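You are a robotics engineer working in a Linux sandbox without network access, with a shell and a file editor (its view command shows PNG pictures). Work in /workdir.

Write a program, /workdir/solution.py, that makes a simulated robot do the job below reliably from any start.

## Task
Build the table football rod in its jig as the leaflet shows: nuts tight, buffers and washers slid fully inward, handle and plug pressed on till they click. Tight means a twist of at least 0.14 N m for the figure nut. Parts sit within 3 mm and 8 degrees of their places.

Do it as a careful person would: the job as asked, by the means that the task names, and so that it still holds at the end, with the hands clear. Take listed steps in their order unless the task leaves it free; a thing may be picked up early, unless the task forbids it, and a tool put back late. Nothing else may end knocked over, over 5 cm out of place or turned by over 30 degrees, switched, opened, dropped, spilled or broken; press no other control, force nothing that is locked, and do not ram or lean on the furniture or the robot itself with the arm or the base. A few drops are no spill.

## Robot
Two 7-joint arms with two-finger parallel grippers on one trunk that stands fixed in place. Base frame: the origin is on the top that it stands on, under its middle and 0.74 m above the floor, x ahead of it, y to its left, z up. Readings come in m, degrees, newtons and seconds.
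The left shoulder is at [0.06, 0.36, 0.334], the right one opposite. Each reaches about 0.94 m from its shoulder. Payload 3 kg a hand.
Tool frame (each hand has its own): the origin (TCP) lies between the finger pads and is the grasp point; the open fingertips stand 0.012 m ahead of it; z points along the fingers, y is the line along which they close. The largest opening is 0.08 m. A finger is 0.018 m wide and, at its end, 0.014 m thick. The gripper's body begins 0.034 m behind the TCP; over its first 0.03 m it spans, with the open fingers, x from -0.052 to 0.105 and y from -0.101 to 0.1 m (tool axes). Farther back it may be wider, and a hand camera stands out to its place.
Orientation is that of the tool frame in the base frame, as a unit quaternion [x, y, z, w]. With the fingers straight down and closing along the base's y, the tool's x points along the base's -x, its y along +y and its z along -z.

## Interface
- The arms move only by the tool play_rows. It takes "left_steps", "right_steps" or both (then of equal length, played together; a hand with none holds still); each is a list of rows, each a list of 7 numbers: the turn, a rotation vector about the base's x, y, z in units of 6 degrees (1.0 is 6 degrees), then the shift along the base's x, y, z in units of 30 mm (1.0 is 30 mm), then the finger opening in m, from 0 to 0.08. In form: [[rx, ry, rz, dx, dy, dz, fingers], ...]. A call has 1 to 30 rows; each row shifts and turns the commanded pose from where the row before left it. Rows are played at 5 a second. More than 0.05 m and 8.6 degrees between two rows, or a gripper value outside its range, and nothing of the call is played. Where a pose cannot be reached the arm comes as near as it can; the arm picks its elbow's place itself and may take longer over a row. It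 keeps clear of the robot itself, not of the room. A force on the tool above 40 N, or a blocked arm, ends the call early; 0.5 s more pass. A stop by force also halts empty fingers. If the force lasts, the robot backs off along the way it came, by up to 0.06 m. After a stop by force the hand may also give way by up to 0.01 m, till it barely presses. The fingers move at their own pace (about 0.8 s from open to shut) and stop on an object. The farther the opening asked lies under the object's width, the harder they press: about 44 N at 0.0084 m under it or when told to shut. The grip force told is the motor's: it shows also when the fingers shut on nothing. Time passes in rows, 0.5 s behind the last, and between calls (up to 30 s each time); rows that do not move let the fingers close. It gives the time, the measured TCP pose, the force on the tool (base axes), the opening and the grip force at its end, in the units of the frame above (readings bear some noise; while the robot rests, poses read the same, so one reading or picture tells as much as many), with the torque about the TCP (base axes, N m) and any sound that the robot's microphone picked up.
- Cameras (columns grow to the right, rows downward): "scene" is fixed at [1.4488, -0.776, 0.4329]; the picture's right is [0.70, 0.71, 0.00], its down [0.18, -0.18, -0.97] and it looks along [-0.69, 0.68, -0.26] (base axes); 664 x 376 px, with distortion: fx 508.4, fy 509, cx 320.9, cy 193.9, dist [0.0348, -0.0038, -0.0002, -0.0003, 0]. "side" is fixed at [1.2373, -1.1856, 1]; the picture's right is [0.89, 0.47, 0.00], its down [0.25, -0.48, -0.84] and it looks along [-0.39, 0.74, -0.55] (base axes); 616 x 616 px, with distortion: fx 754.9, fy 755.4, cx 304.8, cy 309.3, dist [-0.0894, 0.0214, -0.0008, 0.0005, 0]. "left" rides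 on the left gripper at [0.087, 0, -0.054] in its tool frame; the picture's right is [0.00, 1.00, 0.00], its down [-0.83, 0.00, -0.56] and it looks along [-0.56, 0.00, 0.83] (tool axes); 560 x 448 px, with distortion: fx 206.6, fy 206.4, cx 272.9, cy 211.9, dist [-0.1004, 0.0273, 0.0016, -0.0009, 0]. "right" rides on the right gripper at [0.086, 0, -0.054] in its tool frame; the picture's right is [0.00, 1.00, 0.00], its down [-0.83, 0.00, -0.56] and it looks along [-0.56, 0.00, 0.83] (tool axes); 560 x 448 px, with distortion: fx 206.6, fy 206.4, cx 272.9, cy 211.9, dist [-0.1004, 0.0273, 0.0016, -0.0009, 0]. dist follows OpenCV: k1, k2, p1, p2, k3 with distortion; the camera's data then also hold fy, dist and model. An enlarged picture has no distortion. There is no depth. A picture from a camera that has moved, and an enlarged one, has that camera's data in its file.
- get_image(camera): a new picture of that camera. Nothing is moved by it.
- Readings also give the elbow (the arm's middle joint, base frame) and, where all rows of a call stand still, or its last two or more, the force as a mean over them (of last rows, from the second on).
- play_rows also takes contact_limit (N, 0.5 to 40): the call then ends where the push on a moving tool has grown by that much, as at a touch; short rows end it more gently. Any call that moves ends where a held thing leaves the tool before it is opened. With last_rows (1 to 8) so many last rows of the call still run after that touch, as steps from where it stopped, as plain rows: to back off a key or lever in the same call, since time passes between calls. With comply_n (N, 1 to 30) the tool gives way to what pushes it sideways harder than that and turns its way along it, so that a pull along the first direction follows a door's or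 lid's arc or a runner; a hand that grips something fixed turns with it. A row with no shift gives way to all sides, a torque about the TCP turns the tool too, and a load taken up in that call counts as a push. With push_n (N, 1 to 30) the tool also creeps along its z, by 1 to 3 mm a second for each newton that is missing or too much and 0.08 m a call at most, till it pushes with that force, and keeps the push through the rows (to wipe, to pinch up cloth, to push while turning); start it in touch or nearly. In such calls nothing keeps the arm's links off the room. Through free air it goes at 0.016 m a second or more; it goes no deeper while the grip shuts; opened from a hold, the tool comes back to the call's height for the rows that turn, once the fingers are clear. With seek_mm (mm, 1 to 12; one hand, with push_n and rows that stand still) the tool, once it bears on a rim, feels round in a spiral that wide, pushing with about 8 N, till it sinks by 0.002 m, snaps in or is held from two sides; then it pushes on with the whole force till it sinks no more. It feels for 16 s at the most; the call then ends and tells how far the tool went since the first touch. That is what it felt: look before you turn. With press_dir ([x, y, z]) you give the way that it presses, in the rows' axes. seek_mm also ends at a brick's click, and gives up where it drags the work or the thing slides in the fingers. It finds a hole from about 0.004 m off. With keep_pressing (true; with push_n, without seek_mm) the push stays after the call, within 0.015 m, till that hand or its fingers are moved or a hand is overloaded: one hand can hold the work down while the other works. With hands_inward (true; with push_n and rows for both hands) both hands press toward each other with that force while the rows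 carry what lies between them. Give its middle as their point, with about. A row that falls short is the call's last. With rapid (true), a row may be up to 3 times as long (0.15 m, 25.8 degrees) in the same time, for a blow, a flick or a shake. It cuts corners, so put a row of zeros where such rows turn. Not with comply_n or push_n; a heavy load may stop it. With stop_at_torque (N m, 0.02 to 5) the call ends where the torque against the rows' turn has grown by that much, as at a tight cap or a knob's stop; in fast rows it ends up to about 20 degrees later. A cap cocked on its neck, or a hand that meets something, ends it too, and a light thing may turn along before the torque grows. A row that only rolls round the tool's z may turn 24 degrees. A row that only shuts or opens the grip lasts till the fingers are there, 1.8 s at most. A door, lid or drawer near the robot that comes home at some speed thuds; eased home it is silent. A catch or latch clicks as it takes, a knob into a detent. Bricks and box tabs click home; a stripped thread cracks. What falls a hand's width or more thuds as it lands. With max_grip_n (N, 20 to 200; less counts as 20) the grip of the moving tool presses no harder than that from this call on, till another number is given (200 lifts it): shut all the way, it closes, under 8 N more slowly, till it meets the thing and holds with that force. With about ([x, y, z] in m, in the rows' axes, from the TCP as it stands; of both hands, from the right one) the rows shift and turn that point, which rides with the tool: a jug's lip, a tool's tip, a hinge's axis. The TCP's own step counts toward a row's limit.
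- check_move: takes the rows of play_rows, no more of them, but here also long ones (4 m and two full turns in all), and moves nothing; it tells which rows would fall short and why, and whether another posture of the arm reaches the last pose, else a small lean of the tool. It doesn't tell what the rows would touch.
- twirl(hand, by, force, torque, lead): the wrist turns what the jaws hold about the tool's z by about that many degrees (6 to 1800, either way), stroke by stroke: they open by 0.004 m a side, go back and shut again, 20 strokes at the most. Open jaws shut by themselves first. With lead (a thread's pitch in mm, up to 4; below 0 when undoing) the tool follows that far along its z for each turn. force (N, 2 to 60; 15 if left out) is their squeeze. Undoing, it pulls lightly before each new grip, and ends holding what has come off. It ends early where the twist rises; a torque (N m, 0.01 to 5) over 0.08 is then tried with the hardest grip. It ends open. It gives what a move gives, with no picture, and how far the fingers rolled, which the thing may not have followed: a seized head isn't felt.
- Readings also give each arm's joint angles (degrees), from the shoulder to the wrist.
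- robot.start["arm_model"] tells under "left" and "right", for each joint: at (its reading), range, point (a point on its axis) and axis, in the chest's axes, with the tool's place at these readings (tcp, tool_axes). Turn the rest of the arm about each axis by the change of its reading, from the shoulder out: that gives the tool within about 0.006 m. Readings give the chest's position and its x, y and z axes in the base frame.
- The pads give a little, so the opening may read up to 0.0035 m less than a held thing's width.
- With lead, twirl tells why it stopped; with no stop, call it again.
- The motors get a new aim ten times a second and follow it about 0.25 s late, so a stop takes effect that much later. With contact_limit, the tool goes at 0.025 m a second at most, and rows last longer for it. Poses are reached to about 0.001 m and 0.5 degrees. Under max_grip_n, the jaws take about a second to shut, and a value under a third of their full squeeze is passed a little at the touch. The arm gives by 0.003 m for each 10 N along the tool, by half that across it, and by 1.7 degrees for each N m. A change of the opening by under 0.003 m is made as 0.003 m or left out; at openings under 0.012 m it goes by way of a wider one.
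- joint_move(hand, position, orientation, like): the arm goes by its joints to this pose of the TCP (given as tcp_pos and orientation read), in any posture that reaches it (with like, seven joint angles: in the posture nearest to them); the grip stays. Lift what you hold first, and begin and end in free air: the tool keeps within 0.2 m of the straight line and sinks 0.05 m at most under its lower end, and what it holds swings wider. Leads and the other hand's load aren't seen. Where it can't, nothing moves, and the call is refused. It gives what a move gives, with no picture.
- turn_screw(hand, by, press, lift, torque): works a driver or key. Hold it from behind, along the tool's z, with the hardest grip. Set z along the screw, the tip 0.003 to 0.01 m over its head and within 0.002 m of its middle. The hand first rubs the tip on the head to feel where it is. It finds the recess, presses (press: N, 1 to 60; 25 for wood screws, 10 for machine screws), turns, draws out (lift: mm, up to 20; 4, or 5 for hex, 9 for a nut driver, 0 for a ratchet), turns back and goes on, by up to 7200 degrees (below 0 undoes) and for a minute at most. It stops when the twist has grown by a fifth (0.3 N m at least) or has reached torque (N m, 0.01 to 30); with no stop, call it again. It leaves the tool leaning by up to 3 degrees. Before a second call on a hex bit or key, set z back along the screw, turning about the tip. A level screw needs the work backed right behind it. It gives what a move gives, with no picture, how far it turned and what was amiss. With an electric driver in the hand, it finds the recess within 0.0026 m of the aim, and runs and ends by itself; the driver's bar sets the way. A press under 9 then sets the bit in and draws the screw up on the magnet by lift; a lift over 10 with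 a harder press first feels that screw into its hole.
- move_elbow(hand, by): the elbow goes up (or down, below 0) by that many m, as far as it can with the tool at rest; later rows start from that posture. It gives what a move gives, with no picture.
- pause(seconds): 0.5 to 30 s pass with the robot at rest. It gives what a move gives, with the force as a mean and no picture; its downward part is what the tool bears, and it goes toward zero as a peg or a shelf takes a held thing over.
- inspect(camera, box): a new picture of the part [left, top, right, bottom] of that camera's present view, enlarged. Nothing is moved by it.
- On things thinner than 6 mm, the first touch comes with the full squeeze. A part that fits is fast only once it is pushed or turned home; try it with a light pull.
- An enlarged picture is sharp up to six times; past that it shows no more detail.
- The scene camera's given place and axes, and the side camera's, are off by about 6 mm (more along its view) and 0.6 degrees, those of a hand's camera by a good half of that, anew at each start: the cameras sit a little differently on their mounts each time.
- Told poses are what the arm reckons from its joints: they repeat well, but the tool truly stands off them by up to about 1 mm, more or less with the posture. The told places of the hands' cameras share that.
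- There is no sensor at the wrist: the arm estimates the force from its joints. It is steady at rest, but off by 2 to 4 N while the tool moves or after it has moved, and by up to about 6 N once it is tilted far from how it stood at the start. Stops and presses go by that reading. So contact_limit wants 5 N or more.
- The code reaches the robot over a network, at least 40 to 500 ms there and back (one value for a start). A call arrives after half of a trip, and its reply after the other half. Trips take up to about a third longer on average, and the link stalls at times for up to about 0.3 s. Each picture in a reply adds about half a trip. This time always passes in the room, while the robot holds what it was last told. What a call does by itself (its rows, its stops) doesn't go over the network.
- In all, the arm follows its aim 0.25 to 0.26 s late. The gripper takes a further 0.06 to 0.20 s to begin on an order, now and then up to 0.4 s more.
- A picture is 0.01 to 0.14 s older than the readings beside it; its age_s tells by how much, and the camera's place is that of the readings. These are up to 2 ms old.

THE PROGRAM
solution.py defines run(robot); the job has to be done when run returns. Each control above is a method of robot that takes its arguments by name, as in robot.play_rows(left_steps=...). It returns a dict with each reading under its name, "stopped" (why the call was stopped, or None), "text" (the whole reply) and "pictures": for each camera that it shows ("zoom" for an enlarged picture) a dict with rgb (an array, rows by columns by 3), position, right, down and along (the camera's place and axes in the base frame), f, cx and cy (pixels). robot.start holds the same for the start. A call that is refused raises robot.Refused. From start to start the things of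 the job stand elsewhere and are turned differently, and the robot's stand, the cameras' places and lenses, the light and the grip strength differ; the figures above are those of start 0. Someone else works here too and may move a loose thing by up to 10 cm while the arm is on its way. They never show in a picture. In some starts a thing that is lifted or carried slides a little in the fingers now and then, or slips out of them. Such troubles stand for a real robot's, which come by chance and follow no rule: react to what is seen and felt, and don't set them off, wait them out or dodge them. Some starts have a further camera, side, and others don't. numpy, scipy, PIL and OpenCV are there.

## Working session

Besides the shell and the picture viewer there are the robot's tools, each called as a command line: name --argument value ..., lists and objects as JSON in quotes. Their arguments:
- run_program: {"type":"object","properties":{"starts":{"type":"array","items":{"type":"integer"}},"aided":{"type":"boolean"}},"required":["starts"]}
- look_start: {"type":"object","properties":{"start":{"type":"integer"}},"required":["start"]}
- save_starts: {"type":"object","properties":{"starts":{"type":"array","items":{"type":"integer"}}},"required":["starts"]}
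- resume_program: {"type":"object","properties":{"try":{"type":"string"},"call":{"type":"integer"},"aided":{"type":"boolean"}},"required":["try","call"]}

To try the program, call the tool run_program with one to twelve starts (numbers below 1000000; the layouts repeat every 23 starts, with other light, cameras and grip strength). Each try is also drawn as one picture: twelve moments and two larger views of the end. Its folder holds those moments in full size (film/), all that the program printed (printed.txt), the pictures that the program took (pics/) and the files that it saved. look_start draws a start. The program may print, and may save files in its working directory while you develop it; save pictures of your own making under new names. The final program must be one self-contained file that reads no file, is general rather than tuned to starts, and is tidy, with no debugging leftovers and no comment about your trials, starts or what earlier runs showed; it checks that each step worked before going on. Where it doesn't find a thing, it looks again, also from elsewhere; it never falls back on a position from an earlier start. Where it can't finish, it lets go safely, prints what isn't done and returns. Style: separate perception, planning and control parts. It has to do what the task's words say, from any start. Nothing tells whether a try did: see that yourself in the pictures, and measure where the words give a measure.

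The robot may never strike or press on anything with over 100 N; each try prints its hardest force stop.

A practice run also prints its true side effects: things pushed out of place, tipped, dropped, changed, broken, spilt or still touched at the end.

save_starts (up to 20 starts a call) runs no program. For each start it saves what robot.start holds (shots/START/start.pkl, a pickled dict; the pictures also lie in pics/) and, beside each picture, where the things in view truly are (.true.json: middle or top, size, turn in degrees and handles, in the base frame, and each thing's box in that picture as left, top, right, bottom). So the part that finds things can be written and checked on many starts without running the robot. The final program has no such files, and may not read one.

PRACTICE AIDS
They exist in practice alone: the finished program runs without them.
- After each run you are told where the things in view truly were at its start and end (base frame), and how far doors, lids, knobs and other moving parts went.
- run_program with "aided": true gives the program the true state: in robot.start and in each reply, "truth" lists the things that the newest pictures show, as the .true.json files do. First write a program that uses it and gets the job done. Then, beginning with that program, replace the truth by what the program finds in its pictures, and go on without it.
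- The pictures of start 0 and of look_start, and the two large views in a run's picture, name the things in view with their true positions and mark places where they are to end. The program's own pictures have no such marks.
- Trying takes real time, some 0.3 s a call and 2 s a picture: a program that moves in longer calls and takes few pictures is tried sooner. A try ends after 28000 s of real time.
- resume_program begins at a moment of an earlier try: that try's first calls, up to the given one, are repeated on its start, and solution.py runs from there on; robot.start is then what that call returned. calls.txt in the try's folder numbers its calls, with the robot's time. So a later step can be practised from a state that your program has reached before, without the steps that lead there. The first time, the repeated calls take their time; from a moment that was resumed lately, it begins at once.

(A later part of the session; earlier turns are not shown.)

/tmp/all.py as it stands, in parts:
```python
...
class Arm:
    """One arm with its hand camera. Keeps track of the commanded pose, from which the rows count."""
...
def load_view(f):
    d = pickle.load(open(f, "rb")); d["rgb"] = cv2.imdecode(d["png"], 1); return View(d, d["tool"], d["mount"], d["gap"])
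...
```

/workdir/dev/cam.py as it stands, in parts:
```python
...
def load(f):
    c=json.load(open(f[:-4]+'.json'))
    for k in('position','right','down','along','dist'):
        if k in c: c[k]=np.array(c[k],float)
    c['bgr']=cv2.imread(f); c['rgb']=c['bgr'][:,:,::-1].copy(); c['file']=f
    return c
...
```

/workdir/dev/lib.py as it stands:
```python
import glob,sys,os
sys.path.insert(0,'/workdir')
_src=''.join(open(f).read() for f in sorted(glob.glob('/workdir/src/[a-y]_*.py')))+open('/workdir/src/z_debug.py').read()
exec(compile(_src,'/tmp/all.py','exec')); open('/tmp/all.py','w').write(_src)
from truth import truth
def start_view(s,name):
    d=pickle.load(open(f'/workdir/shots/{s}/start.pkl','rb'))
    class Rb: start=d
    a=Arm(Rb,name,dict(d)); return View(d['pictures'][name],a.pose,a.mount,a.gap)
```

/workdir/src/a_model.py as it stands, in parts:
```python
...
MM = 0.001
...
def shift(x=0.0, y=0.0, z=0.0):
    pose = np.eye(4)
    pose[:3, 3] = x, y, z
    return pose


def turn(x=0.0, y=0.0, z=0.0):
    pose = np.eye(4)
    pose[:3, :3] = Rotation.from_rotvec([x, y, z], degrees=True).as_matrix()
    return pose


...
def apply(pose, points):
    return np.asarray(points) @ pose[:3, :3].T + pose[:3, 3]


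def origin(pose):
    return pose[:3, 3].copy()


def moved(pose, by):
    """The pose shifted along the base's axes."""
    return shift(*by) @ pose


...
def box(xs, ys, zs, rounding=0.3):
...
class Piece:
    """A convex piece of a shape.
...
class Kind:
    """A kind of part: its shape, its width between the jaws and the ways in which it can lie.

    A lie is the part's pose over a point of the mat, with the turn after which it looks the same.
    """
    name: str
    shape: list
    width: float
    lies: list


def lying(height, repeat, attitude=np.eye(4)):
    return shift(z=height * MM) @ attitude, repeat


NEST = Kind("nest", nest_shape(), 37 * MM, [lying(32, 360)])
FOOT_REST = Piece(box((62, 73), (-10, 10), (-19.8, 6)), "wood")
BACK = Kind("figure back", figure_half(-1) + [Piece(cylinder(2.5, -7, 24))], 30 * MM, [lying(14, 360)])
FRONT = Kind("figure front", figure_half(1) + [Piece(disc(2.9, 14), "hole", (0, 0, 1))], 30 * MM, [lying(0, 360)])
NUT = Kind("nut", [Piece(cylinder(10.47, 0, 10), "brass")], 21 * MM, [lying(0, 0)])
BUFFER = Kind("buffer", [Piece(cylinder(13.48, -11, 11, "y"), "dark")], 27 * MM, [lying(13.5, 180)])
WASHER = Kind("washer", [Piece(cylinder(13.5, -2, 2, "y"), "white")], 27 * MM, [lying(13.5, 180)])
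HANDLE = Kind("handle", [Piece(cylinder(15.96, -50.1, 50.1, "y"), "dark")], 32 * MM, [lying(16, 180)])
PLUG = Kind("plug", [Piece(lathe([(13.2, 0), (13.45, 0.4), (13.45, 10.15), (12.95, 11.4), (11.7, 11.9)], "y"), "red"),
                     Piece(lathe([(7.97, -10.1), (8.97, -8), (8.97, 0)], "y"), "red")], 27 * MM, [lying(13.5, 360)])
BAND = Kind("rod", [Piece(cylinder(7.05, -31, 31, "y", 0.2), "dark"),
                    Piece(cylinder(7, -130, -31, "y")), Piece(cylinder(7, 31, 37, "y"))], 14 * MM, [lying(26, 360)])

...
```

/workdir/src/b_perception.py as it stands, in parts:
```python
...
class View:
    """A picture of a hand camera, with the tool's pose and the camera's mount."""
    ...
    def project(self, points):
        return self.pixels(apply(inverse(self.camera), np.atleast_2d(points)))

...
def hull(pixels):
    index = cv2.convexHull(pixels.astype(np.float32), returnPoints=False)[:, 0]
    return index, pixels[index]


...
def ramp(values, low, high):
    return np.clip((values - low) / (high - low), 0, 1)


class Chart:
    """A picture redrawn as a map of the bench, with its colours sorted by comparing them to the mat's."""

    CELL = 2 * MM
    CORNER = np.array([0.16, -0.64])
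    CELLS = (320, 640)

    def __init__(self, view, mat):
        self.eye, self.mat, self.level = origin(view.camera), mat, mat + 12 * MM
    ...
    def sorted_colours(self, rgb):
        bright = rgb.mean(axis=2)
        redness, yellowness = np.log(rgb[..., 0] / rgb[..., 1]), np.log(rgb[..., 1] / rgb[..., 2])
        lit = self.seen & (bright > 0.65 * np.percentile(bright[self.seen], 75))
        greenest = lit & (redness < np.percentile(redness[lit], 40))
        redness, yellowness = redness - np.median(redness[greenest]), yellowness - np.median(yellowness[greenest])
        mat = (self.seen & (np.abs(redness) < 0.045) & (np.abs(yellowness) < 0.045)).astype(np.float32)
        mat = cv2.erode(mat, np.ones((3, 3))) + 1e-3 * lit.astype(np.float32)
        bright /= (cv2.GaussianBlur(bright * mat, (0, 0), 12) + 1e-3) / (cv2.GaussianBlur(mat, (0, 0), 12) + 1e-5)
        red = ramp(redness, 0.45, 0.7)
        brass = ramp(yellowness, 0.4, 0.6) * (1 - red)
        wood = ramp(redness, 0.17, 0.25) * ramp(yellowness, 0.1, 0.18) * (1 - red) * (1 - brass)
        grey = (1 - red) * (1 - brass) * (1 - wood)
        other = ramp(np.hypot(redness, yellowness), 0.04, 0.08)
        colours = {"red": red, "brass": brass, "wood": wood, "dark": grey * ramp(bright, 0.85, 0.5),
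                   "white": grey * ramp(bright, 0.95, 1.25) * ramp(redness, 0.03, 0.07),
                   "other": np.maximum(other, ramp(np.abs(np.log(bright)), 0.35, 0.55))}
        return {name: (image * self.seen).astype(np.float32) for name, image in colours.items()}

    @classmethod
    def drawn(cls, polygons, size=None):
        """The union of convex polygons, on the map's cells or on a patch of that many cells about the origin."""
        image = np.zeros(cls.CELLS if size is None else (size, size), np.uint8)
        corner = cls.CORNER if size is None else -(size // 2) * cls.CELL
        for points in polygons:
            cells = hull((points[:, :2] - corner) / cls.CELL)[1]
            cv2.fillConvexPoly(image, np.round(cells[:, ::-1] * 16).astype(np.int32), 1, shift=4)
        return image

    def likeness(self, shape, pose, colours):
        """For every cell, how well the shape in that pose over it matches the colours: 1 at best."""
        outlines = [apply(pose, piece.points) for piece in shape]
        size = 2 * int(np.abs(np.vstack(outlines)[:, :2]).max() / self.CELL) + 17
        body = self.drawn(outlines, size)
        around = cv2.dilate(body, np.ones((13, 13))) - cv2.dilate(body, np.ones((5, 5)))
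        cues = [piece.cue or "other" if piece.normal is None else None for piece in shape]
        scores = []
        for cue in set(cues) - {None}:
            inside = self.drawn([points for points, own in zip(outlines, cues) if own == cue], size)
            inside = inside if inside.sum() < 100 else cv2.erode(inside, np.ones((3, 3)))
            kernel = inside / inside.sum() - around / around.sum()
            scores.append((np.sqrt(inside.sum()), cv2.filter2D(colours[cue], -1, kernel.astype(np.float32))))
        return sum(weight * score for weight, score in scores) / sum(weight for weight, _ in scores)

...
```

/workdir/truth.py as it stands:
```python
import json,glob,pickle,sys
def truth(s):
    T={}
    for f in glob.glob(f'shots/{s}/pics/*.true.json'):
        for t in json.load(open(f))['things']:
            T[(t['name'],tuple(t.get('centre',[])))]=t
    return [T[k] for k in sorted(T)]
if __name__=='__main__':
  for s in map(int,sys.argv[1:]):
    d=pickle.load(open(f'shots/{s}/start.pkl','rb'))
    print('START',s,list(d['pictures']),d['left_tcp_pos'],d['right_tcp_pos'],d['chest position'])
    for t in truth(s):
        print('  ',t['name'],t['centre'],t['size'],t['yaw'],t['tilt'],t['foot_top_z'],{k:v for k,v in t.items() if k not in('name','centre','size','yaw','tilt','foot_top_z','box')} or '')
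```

View /workdir/m.png

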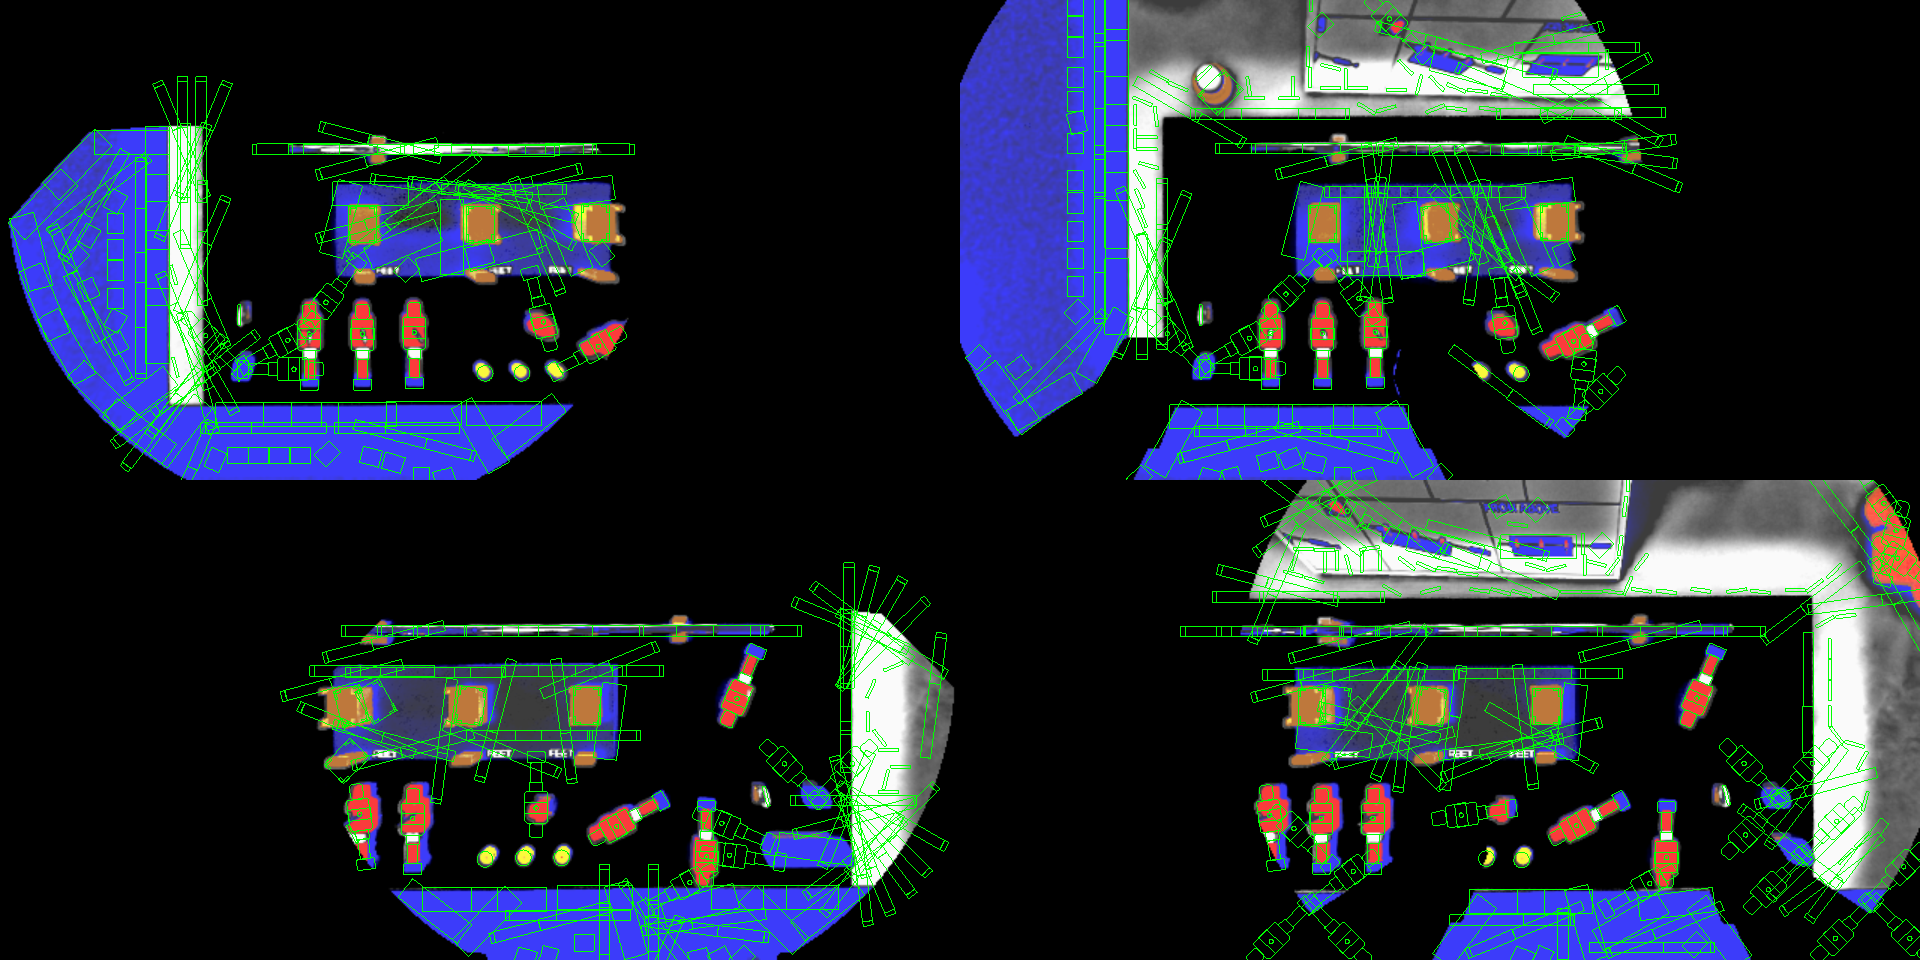

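```bash
cd /workdir; python3 - <<'E'
s=open('src/b_perception.py').read()
old=s[s.index('        mat = (self.seen & (np.abs(redness)'):s.index('    @classmethod')]
new='''        mat = (lit & (np.abs(redness) < 0.045) & (np.abs(yellowness) < 0.045)).astype(np.uint8)
        mat = cv2.morphologyEx(mat, cv2.MORPH_OPEN, np.ones((7, 7)))
        self.on_mat = cv2.fillConvexPoly(np.zeros_like(mat), cv2.convexHull(cv2.findNonZero(mat)), 1) & self.seen
        weight = np.float32(mat + 1e-3 * lit + 1e-6)
        bright /= cv2.GaussianBlur(bright * weight, (0, 0), 12) / cv2.GaussianBlur(weight, (0, 0), 12)
        red = ramp(redness, 0.45, 0.7)
        brass = ramp(yellowness, 0.4, 0.6) * (1 - red)
        wood = ramp(redness, 0.17, 0.25) * ramp(yellowness, 0.1, 0.18) * (1 - red) * (1 - brass)
        grey = (1 - red) * (1 - brass) * (1 - wood)
        other = np.maximum(ramp(np.hypot(redness, yellowness), 0.04, 0.08), ramp(np.abs(np.log(bright)), 0.35, 0.55))
        colours = {"red": red, "brass": brass, "wood": wood, "other": other,
                   "dark": narrower(grey * ramp(bright, 0.85, 0.5), 29),
                   "white": narrower(grey * ramp(bright, 0.95, 1.25) * ramp(redness, 0.03, 0.07), 17)}
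        return {name: np.float32(image * self.on_mat) for name, image in colours.items()}

'''
s=s.replace(old,new)
s=s.replace('''class Chart:''','''def narrower(image, cells):
    """The image without its patches that are wider than so many cells."""
    return cv2.morphologyEx(image, cv2.MORPH_TOPHAT, cv2.getStructuringElement(cv2.MORPH_ELLIPSE, (cells, cells)))


def grown(mask, cells):
    return cv2.dilate(mask, cv2.getStructuringElement(cv2.MORPH_ELLIPSE, (2 * cells + 1, 2 * cells + 1)))


class Chart:''')
old=s[s.index('    def likeness'):]
new='''    def likeness(self, look, pose, colours):
        """For every cell, how well the look in that pose over it matches the colours: 1 at best."""
        outlines = [apply(pose, piece.points) for piece in look]
        size = 2 * int(np.abs(np.vstack(outlines)[:, :2]).max() / self.CELL) + 17
        body = self.drawn(outlines, size)
        around = grown(body, 6) - grown(body, 2)
        scores = []
        for cue in {piece.cue for piece in look}:
            inside = self.drawn([points for points, piece in zip(outlines, look) if piece.cue == cue], size)
            inside = inside if inside.sum() < 100 else cv2.erode(inside, np.ones((3, 3)))
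            if cue == "mat":
                scores.append(1 - cv2.filter2D(colours["other"], -1, np.float32(inside / inside.sum())))
            else:
                scores.append(cv2.filter2D(colours[cue], -1, np.float32(inside / inside.sum() - around / around.sum())))
        return (np.mean(scores, axis=0) + np.min(scores, axis=0)) / 2

    def sightings(self, kinds, least=0.45):
        """(kind, pose, score) of what shows on the map. What an earlier kind explains is hidden from later ones."""
        colours, found = dict(self.colours), []
        for kind in kinds:
            poses = [turn(z=yaw) @ lie for lie, repeat in kind.lies for yaw in np.arange(0, max(repeat, 1), 7.5)]
            best, which = np.zeros(self.CELLS, np.float32), np.zeros(self.CELLS, int)
            for k, pose in enumerate(poses):
                score = self.likeness(kind.look, pose, colours)
                which[score > best], best = k, np.maximum(best, score)
            while best.max() > least:
                cell = np.unravel_index(np.argmax(best), self.CELLS)
                pose = shift(*(self.CORNER + np.array(cell) * self.CELL), self.mat) @ poses[which[cell]]
                outlines = [apply(pose, piece.points) for piece in kind.look if piece.cue != "mat"]
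                middle = (outlines[0][:, 2].min() + outlines[0][:, 2].max()) / 2
                parallax = (self.eye - origin(pose))[:2] * (middle - self.level) / (self.eye[2] - self.level)
                found.append((kind, moved(pose, [*parallax, 0]), float(best[cell])))
                body = self.drawn(outlines)
                if best[cell] > 0.65:
                    colours = {name: image * (1 - grown(body, 3)) for name, image in colours.items()}
                best[grown(body, 6) > 0] = 0
        return found
'''
s=s.replace(old,new)
open('src/b_perception.py','w').write(s)
s=open('src/a_model.py').read()
s=s.replace('''    A lie is the part's pose over a point of the mat, with the turn after which it looks the same.
    """
    name: str
    shape: list
    width: float
    lies: list
''','''    A lie is the part's pose over a point of the mat, with the turn after which it looks the same.
    Its look is what tells it from afar: its coloured pieces and some landmarks.
    """
    name: str
    shape: list
    width: float
    lies: list
    landmarks: tuple = ()

    @property
    def look(self):
        return [piece for piece in self.shape if piece.cue and not piece.normal] + list(self.landmarks)
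''')
s=s.replace('''[lying(32, 360)])
FOOT_REST = Piece(box((62, 73), (-10, 10), (-19.8, 6)), "wood")
''','''[lying(32, 360)], (Piece(box((62, 73), (-10, 10), (-19.8, 6)), "wood"),))
''')
s=s.replace('''14 * MM, [lying(26, 360)])''','''14 * MM, [lying(26, 360)],
            (Piece(box((-7, 7), (-130, -31), (-7, 7)), "other"), Piece(box((-7, 7), (42, 52), (-7, 7)), "mat")))''')
open('src/a_model.py','w').write(s)
E
cat > dev/det.py <<'E'
from lib import *
K=[NEST,FRONT,HANDLE,BAND,PLUG,NUT,BUFFER,WASHER]
ims=[]
for f in sys.argv[1:]:
    v=load_view(f) if f.endswith('pkl') else start_view(int(f[1:]),{'l':'left','r':'right'}[f[0]])
    t=time.time(); c=Chart(v,.009); S=c.sightings(K); print(f[-18:],'; '.join(f"{k.name[-5:]} {p[0,3]*1e3:.0f},{p[1,3]*1e3:.0f} {s:.2f}" for k,p,s in S if s<.8 or k in(BAND,WASHER,BUFFER,HANDLE,PLUG)))
    k=c.colours; im=np.zeros(c.CELLS+(3,))+c.on_mat[...,None]*20
    for n,col in(('other',(60,60,60)),('red',(0,0,190)),('wood',(0,60,130)),('brass',(0,190,190)),('dark',(190,0,0)),('white',(190,190,190))): im+=k[n][...,None]*col
    im=np.clip(im,0,255).astype(np.uint8)
    for kind,pose,s in S:
        for p in kind.shape:
            q=hull((apply(pose,p.points)[:,:2]-c.CORNER)/c.CELL)[1][:,::-1]; cv2.polylines(im,[np.round(q).astype(np.int32)],True,(0,255,0) if s>.65 else (255,0,255),1)
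    ims.append(im[50:290,100:600])
ims+=[ims[0]*0]*(-len(ims)%3)
cv2.imwrite('/workdir/m.png',np.vstack([np.hstack(ims[i:i+3]) for i in range(0,len(ims),3)]))
E
cd dev; python3 det.py ../runs/013_start0/v00[12]*.pkl ../runs/013_start0/v01[56]*.pkl l1 l12 l16 l21 l23 r2 r6 r11
```

```text
001_right_full.pkl andle 416,-157 0.48; rod 416,-177 0.68; rod 500,-165 0.64; rod 437,-188 0.57; rod 504,131 0.56; rod 659,-311 0.50; rod 422,-20 0.49; rod 420,131 0.49; rod 349,-72 0.49; rod 515,-28 0.48; rod 372,-58 0.47; rod 410,15 0.46; rod 491,-22 0.45; plug 591,81 0.99; plug 621,148 0.79; plug 603,174 0.75; nut 443,139 0.67; uffer 649,-317 0.95; uffer 504,-5 0.70; uffer 502,-146 0.70; uffer 450,-190 0.66; uffer 416,-13 0.54; asher 354,-15 0.89; asher 354,39 0.77; asher 520,105 0.72; asher 358,-194 0.70; asher 579,-321 0.67; asher 352,89 0.64; asher 520,-124 0.64; asher 354,-43 0.63; asher 354,-108 0.61; asher 352,-144 0.58; asher 354,-81 0.56; asher 356,-222 0.52; asher 520,29 0.46
002_right_full.pkl andle 482,-186 0.53; andle 501,-151 0.51; andle 412,-0 0.50; rod 507,-187 0.68; rod 423,-165 0.63; rod 494,-165 0.61; rod 415,133 0.56; rod 504,133 0.55; rod 407,-10 0.52; rod 502,-8 0.51; rod 515,-165 0.48; rod 661,-312 0.47; rod 369,-25 0.47; rod 431,-29 0.46; plug 591,81 1.00; nut 658,59 0.80; uffer 647,-316 0.97; uffer 500,-152 0.88; uffer 500,-5 0.78; uffer 414,-15 0.67; uffer 416,-152 0.63; uffer 412,13 0.56; uffer 414,159 0.51; uffer 500,159 0.47; asher 352,121 0.82; asher 518,105 0.76; asher 352,37 0.68; asher 356,198 0.67; asher 354,93 0.64; asher 350,-98 0.64; asher 352,-63 0.62; asher 579,-320 0.61; asher 352,-23 0.57; asher 352,-182 0.54; asher 352,9 0.50
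v015_left_full.pkl nest 462,-176 0.77; nest 461,-145 0.52; front 601,-157 0.65; andle 651,431 0.73; andle 479,172 0.46; rod 360,347 0.68; rod 427,179 0.65; rod 508,-153 0.58; rod 362,-101 0.53; rod 408,154 0.52; rod 424,-154 0.51; rod 508,148 0.49; rod 429,158 0.48; rod 427,22 0.47; rod 489,-147 0.46; plug 599,77 1.00; uffer 581,447 0.90; uffer 508,-180 0.49; uffer 470,15 0.48; uffer 506,140 0.45; asher 522,25 0.83; asher 525,-127 0.78; asher 581,381 0.74; asher 358,43 0.70; asher 522,106 0.63; asher 356,71 0.61; asher 356,106 0.56; asher 352,198 0.49; asher 635,-164 0.48
v016_left_full.pkl front 600,-226 0.67; andle 482,172 0.46; rod 361,348 0.73; rod 429,171 0.66; rod 509,-150 0.59; rod 423,-156 0.56; rod 427,152 0.51; rod 513,152 0.50; rod 363,-219 0.49; rod 490,-146 0.48; rod 363,177 0.47; rod 431,25 0.46; plug 599,77 1.00; nut 664,61 0.58; uffer 583,447 0.90; uffer 639,459 0.72; uffer 420,-178 0.54; uffer 506,-178 0.53; uffer 466,17 0.46; asher 524,-125 0.84; asher 522,108 0.80; asher 522,27 0.79; asher 579,381 0.72; asher 356,25 0.72; asher 352,188 0.64; asher 356,80 0.60; asher 354,-37 0.53; asher 358,53 0.51
l1 nest 449,-136 0.68; front 593,-81 0.68; andle 647,427 0.91; andle 477,175 0.49; andle 500,138 0.48; rod 360,342 0.65; rod 496,163 0.64; rod 421,160 0.60; rod 473,183 0.50; rod 404,-127 0.48; rod 516,169 0.48; rod 502,2 0.46; rod 400,152 0.46; plug 591,81 1.00; uffer 577,439 0.98; uffer 501,135 0.67; uffer 466,175 0.67; uffer 511,169 0.53; uffer 434,177 0.47; uffer 501,-5 0.46; uffer 495,-144 0.45; asher 513,-114 0.88; asher 356,55 0.82; asher 515,31 0.78; asher 577,372 0.77; asher 358,113 0.76; asher 356,151 0.73; asher 356,190 0.65; asher 356,27 0.64; asher 358,85 0.62; asher 354,-13 0.60; asher 515,103 0.59; asher 354,-41 0.59; asher 621,-92 0.57
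l12 nest 453,-23 0.74; nest 449,8 0.50; andle 645,429 0.79; andle 496,-12 0.59; andle 471,176 0.55; andle 409,-16 0.51; rod 356,343 0.66; rod 494,-19 0.64; rod 420,186 0.58; rod 416,-21 0.58; rod 512,-38 0.51; rod 500,156 0.47; plug 593,81 0.99; uffer 573,442 0.98; uffer 499,-46 0.65; uffer 458,173 0.64; uffer 499,-18 0.64; uffer 430,175 0.50; uffer 511,173 0.50; uffer 412,-18 0.47; asher 575,374 0.85; asher 513,107 0.82; asher 513,25 0.76; asher 352,121 0.70; asher 352,67 0.62; asher 352,169 0.61; asher 352,27 0.58; asher 350,-24 0.58
l16 nest 465,-19 0.79; front 482,285 0.58; andle 651,425 0.89; andle 508,-18 0.55; andle 481,176 0.53; andle 421,-10 0.51; rod 366,340 0.63; rod 502,-31 0.59; rod 431,184 0.59; rod 502,188 0.54; rod 414,-36 0.48; rod 521,-38 0.48; plug 601,83 1.00; plug 489,304 0.78; plug 450,244 0.76; plug 470,282 0.73; uffer 579,438 0.98; uffer 509,-26 0.66; uffer 470,173 0.65; uffer 442,175 0.57; uffer 424,-18 0.49; uffer 422,-42 0.49; uffer 507,1 0.48; uffer 519,169 0.45; asher 581,370 0.86; asher 364,171 0.81; asher 362,-34 0.77; asher 364,55 0.75; asher 362,282 0.74; asher 362,-7 0.74; asher 525,27 0.73; asher 362,83 0.68; asher 523,103 0.65; asher 364,143 0.64; asher 362,21 0.61; asher 460,266 0.60; asher 362,-62 0.54; asher 364,199 0.51; asher 364,115 0.49; asher 362,254 0.45
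l21 andle 650,436 0.91; rod 431,178 0.62; rod 414,159 0.50; rod 514,17 0.46; rod 506,159 0.45; rod 414,-23 0.45; plug 593,85 1.00; plug 585,-128 0.59; uffer 579,449 0.97; uffer 460,178 0.59; uffer 432,178 0.47; uffer 568,-128 0.47; uffer 518,174 0.46; asher 518,-116 0.95; asher 518,33 0.94; asher 577,382 0.81; asher 518,113 0.75
l23 andle 653,437 0.81; andle 477,178 0.55; rod 358,350 0.66; rod 422,190 0.56; rod 501,190 0.55; rod 503,24 0.54; rod 358,70 0.47; rod 424,167 0.46; plug 597,83 0.95; uffer 579,450 0.96; uffer 464,177 0.56; uffer 499,10 0.54; uffer 436,179 0.53; uffer 515,175 0.47; asher 352,87 0.92; asher 517,30 0.81; asher 581,380 0.80; asher 352,115 0.68; asher 517,109 0.64; asher 352,171 0.61; asher 352,59 0.59; asher 352,143 0.58; asher 352,199 0.57
r2 rod 418,-166 0.63; rod 499,-164 0.62; rod 365,-55 0.58; rod 500,132 0.50; rod 510,-27 0.50; rod 416,-21 0.49; rod 441,-191 0.49; rod 655,-310 0.48; rod 485,-21 0.45; plug 587,81 0.99; nut 438,141 0.53; uffer 645,-317 0.93; uffer 512,218 0.73; uffer 498,-5 0.72; uffer 500,-150 0.63; uffer 412,-148 0.58; uffer 410,-13 0.56; asher 352,-186 0.81; asher 514,105 0.75; asher 577,-323 0.71; asher 514,-124 0.64
r6 front 463,237 0.64; andle 422,-23 0.50; rod 508,138 0.64; rod 426,138 0.56; rod 428,-20 0.51; rod 364,-220 0.50; rod 522,-29 0.50; rod 430,5 0.49; rod 410,-31 0.49; rod 376,28 0.47; rod 664,-306 0.46; plug 597,79 1.00; plug 456,213 0.77; plug 476,243 0.69; uffer 653,-315 0.91; uffer 506,2 0.76; uffer 508,155 0.59; uffer 422,2 0.58; uffer 514,127 0.51; uffer 422,-22 0.51; uffer 496,288 0.49; uffer 422,135 0.48; asher 360,55 0.91; asher 364,227 0.88; asher 360,103 0.84; asher 360,27 0.83; asher 360,147 0.78; asher 360,-0 0.77; asher 524,105 0.74; asher 486,272 0.73; asher 524,-124 0.72; asher 364,-170 0.71; asher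 587,-323 0.69; asher 360,-46 0.66; asher 362,254 0.61; asher 360,-74 0.60; asher 526,27 0.59; asher 358,-102 0.50
r11 front 574,216 0.68; rod 416,-164 0.65; rod 498,-158 0.59; rod 502,136 0.56; rod 439,-187 0.52; rod 366,-53 0.50; rod 420,136 0.49; rod 510,-21 0.49; rod 655,-310 0.48; rod 403,14 0.48; rod 353,-235 0.47; plug 589,85 1.00; nut 441,142 0.50; uffer 647,-317 0.94; uffer 498,-1 0.76; uffer 500,-144 0.60; uffer 412,-9 0.50; uffer 446,-186 0.48; asher 352,-184 0.82; asher 348,5 0.81; asher 516,109 0.79; asher 577,-323 0.66; asher 348,-94 0.64; asher 516,-122 0.62; asher 348,33 0.57; asher 348,-128 0.54; asher 346,-41 0.52; asher 533,230 0.46
```

View /workdir/m.png

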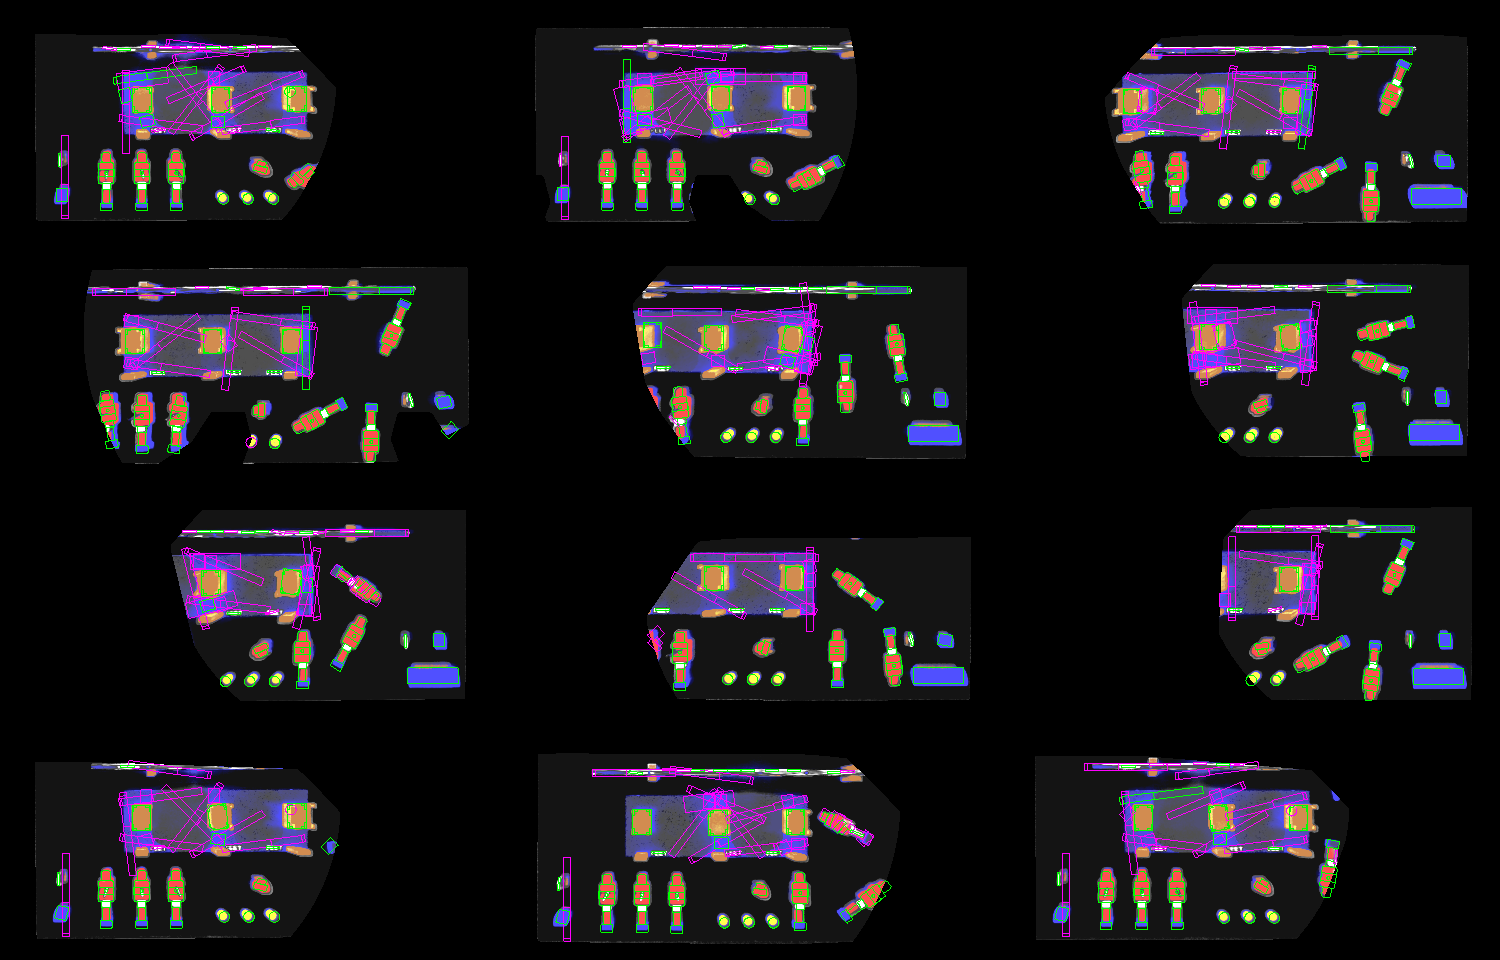

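```bash
cd /workdir; cat > dev/h.py <<'E'
from lib import *
ims=[]
for s,cam,h in((0,'side','right'),(0,'scene','right'),(0,'scene','left'),(3,'scene','right'),(7,'scene','right'),(9,'scene','left')):
    d=pickle.load(open(f'/workdir/shots/{s}/start.pkl','rb')); p=d['pictures'][cam]
    class Rb: start=d
    a=Arm(Rb,h,dict(d)); C=np.eye(4); C[:3,:3]=np.c_[p['right'],p['down'],p['along']]; C[:3,3]=p['position']
    v=View(p,C,np.eye(4),0); k=6; im=cv2.resize(v.rgb[:,:,::-1],None,fx=k,fy=k,interpolation=cv2.INTER_CUBIC)
    for B,c in((box((-52,105),(-101,101),(-64,-34)),(0,255,0)),(box((-33,33),(-101,101),(-64,-34)),(255,0,0))):
        q=(v.project(apply(a.pose,B[::10]))+.5)*k
        for i in range(8):
            for j in(1,2,4): cv2.line(im,tuple(q[i].astype(int)),tuple(q[i^j].astype(int)),c,1)
    c=((v.project(apply(a.pose,[[0.02,0,-.08]]))[0])*k).astype(int); im=cv2.copyMakeBorder(im,400,400,400,400,0); ims.append(cv2.resize(im[c[1]:c[1]+800,c[0]:c[0]+800],(600,600)))
cv2.imwrite('/workdir/m.png',np.vstack([np.hstack(ims[:3]),np.hstack(ims[3:])]))
E
cd dev; python3 h.py
```

```text
(no output)
```

View /workdir/m.png

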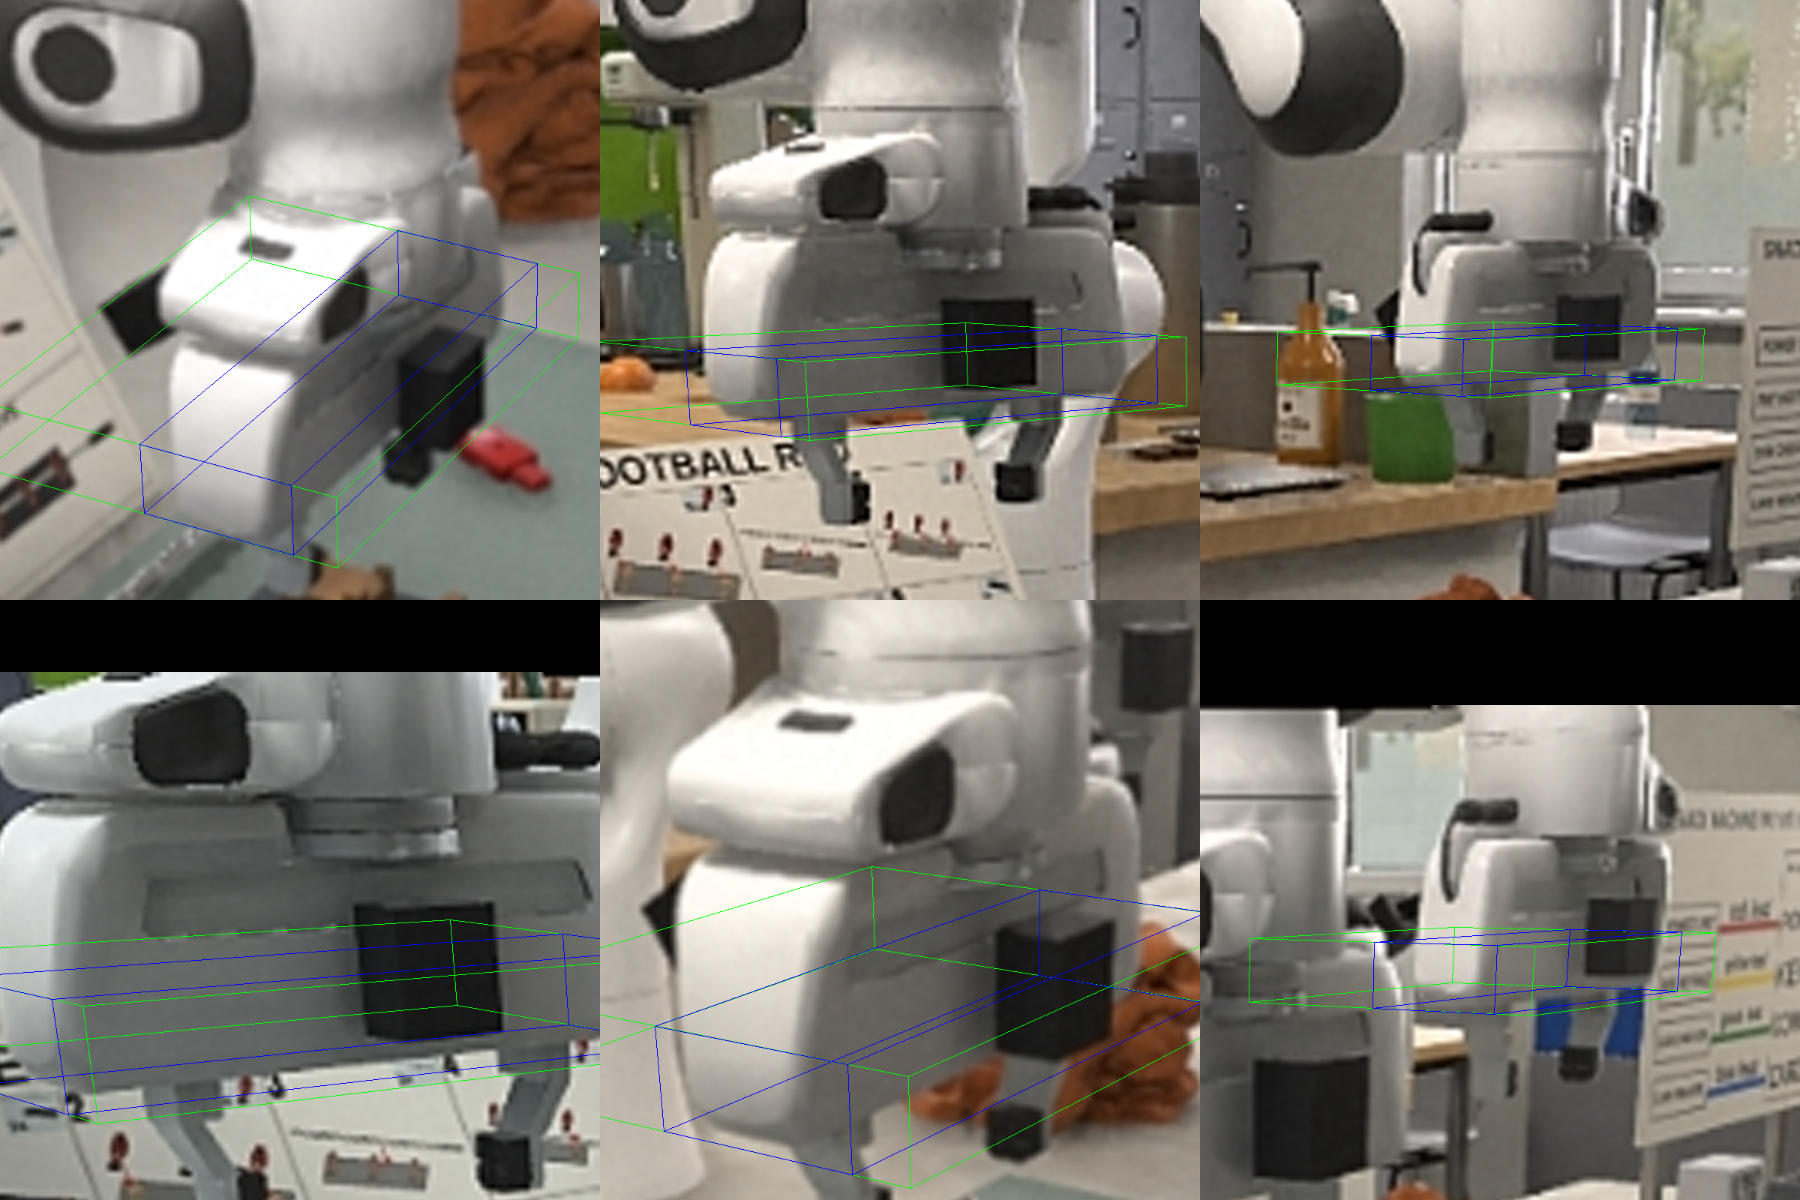

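```bash
cd /workdir; cat > dev/lay.py <<'E'
from lib import *
import json
ims=[]
def draw(im,P,c,t=1):
    q=hull((P[:,:2]-[.32,.05])*900)[1][:,::-1]; cv2.polylines(im,[np.round(q).astype(np.int32)],True,c,t,cv2.LINE_AA)
LAY={}
for s in range(23):
    im=np.zeros((350,400,3),np.uint8); F=[]
    for t in truth(s):
        if t['name']=='figure front':
            T=shift(*t['centre'][:2],.009)@turn(z=t['yaw']-90)@shift(-.0175); F.append(T)
            for p in FRONT.shape[:5]: draw(im,apply(T,p.points),(0,0,255))
            for sd in(1,-1): draw(im,apply(T,box((7.5,25.5),(sd*19,sd*33),(0,1))),(0,255,0))
    LAY[s]=F
    for B,c in((box((354,368),(-250,380),(0,1)),(200,200,200)),(box((343,379),(270,290),(0,1)),(0,150,200)),(box((400,525),(-190,180),(0,1)),(120,120,120)),(box((448,462),(-250,380),(0,1)),(90,60,0)),(box((635,667),(380,480),(0,1)),(255,0,0)),(box((565,592),(368,382),(0,1)),(255,255,255)),(box((568,595),(434,456),(0,1)),(255,0,0)),(box((582,610),(70,92),(0,1)),(0,0,255)),(box((650,670),(100,120),(0,1)),(0,255,255))): draw(im,B,c)
    cv2.putText(im,str(s),(5,20),0,.6,(255,255,255)); ims.append(cv2.resize(im,(320,280),interpolation=cv2.INTER_AREA))
    print(s,len(F),end='; ')
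pickle.dump(LAY,open('/workdir/dev/lay.pkl','wb'))
ims+=[ims[0]*0]
cv2.imwrite('/workdir/m.png',np.vstack([np.hstack(ims[i:i+6]) for i in range(0,24,6)]))
E
cd /workdir; PYTHONPATH=dev python3 dev/lay.py
```

```text
Traceback (most recent call last):
  File "/workdir/dev/lay.py", line 1, in <module>
    from lib import *
  File "/workdir/dev/lib.py", line 4, in <module>
    exec(compile(_src,'/tmp/all.py','exec')); open('/tmp/all.py','w').write(_src)
    ~~~~^^^^^^^^^^^^^^^^^^^^^^^^^^^^^^^^^^^^
  File "/tmp/all.py", line 15, in <module>
    import cv2
ModuleNotFoundError: No module named 'cv2'
```

View /workdir/m.png

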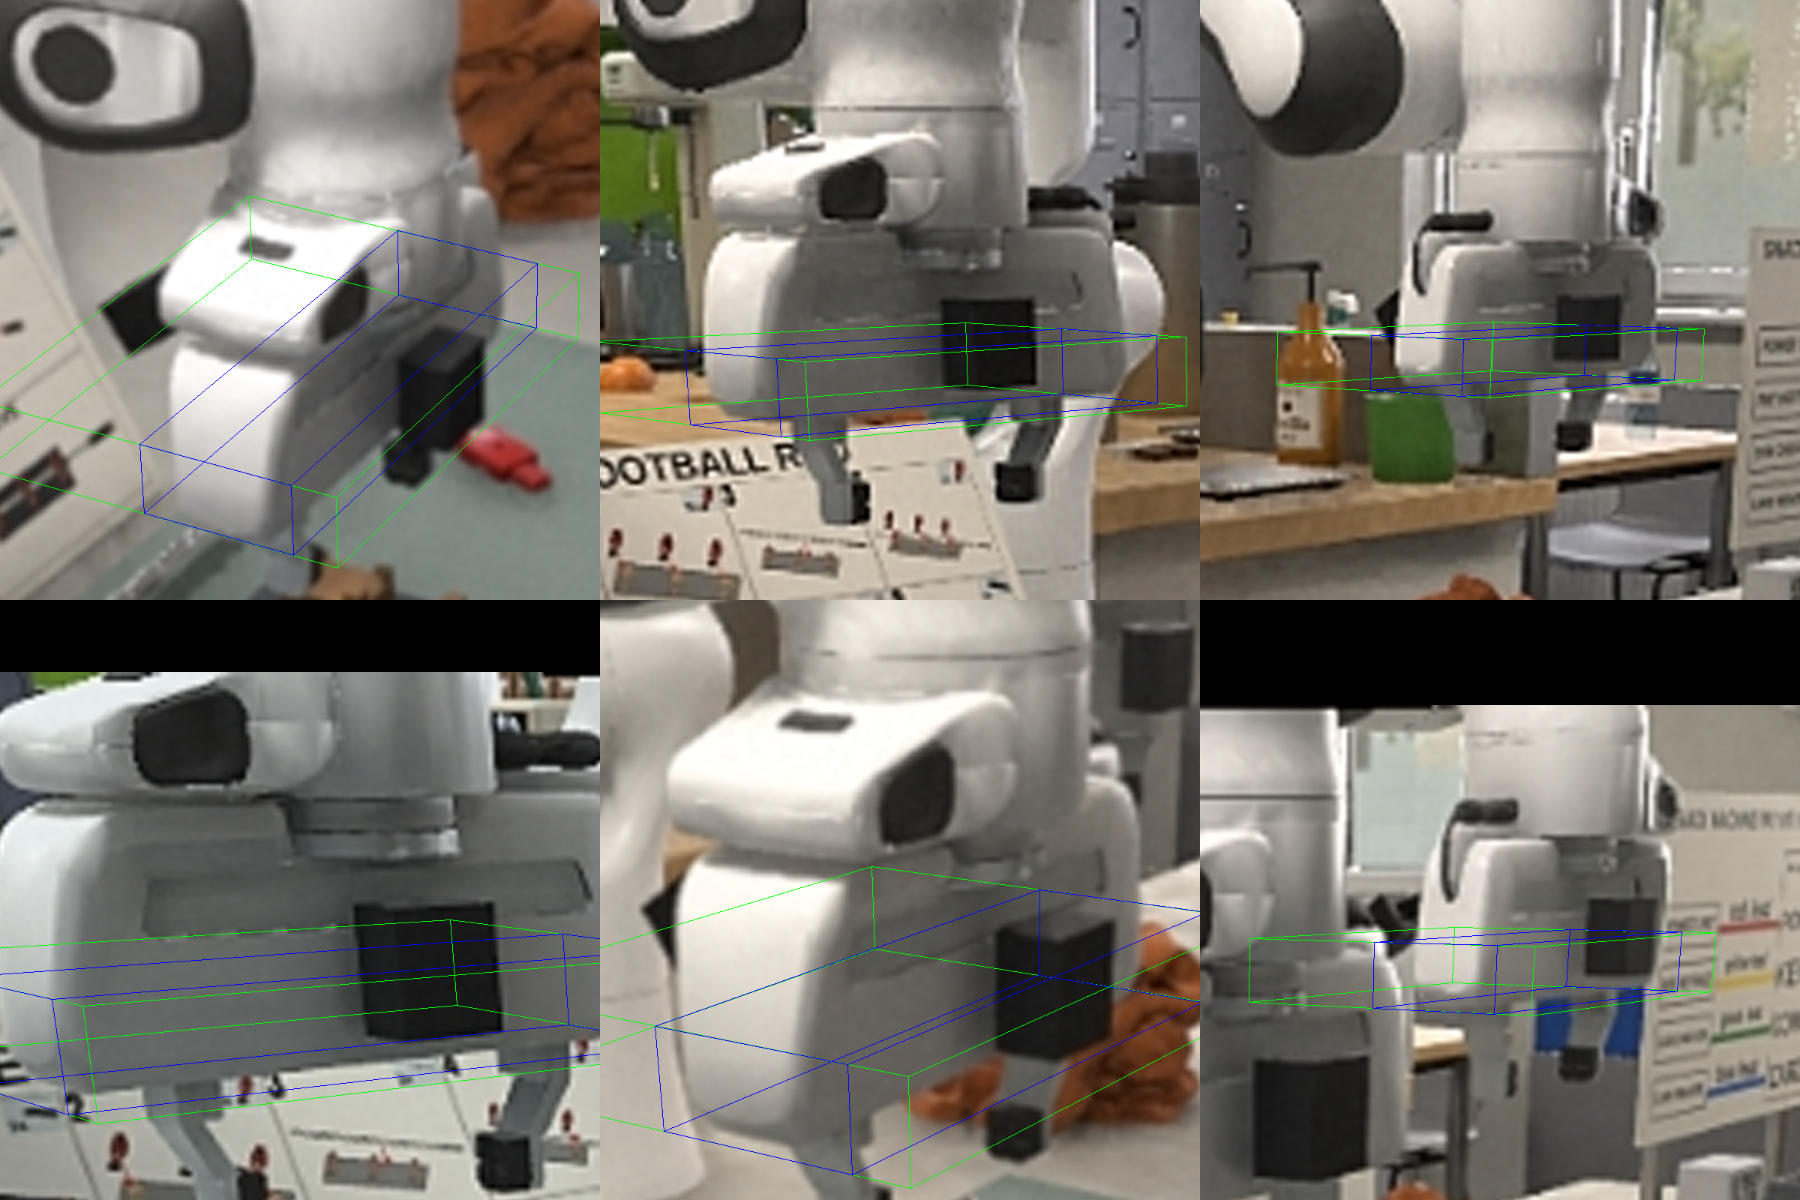

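```bash
cd /workdir; python3 dev/lay.py
```

```text
0 3; 1 3; 2 3; 3 3; 4 3; 5 3; 6 3; 7 3; 8 3; 9 3; 10 3; 11 3; 12 3; 13 3; 14 3; 15 3; 16 3; 17 3; 18 3; 19 3; 20 3; 21 3; 22 3; 
```

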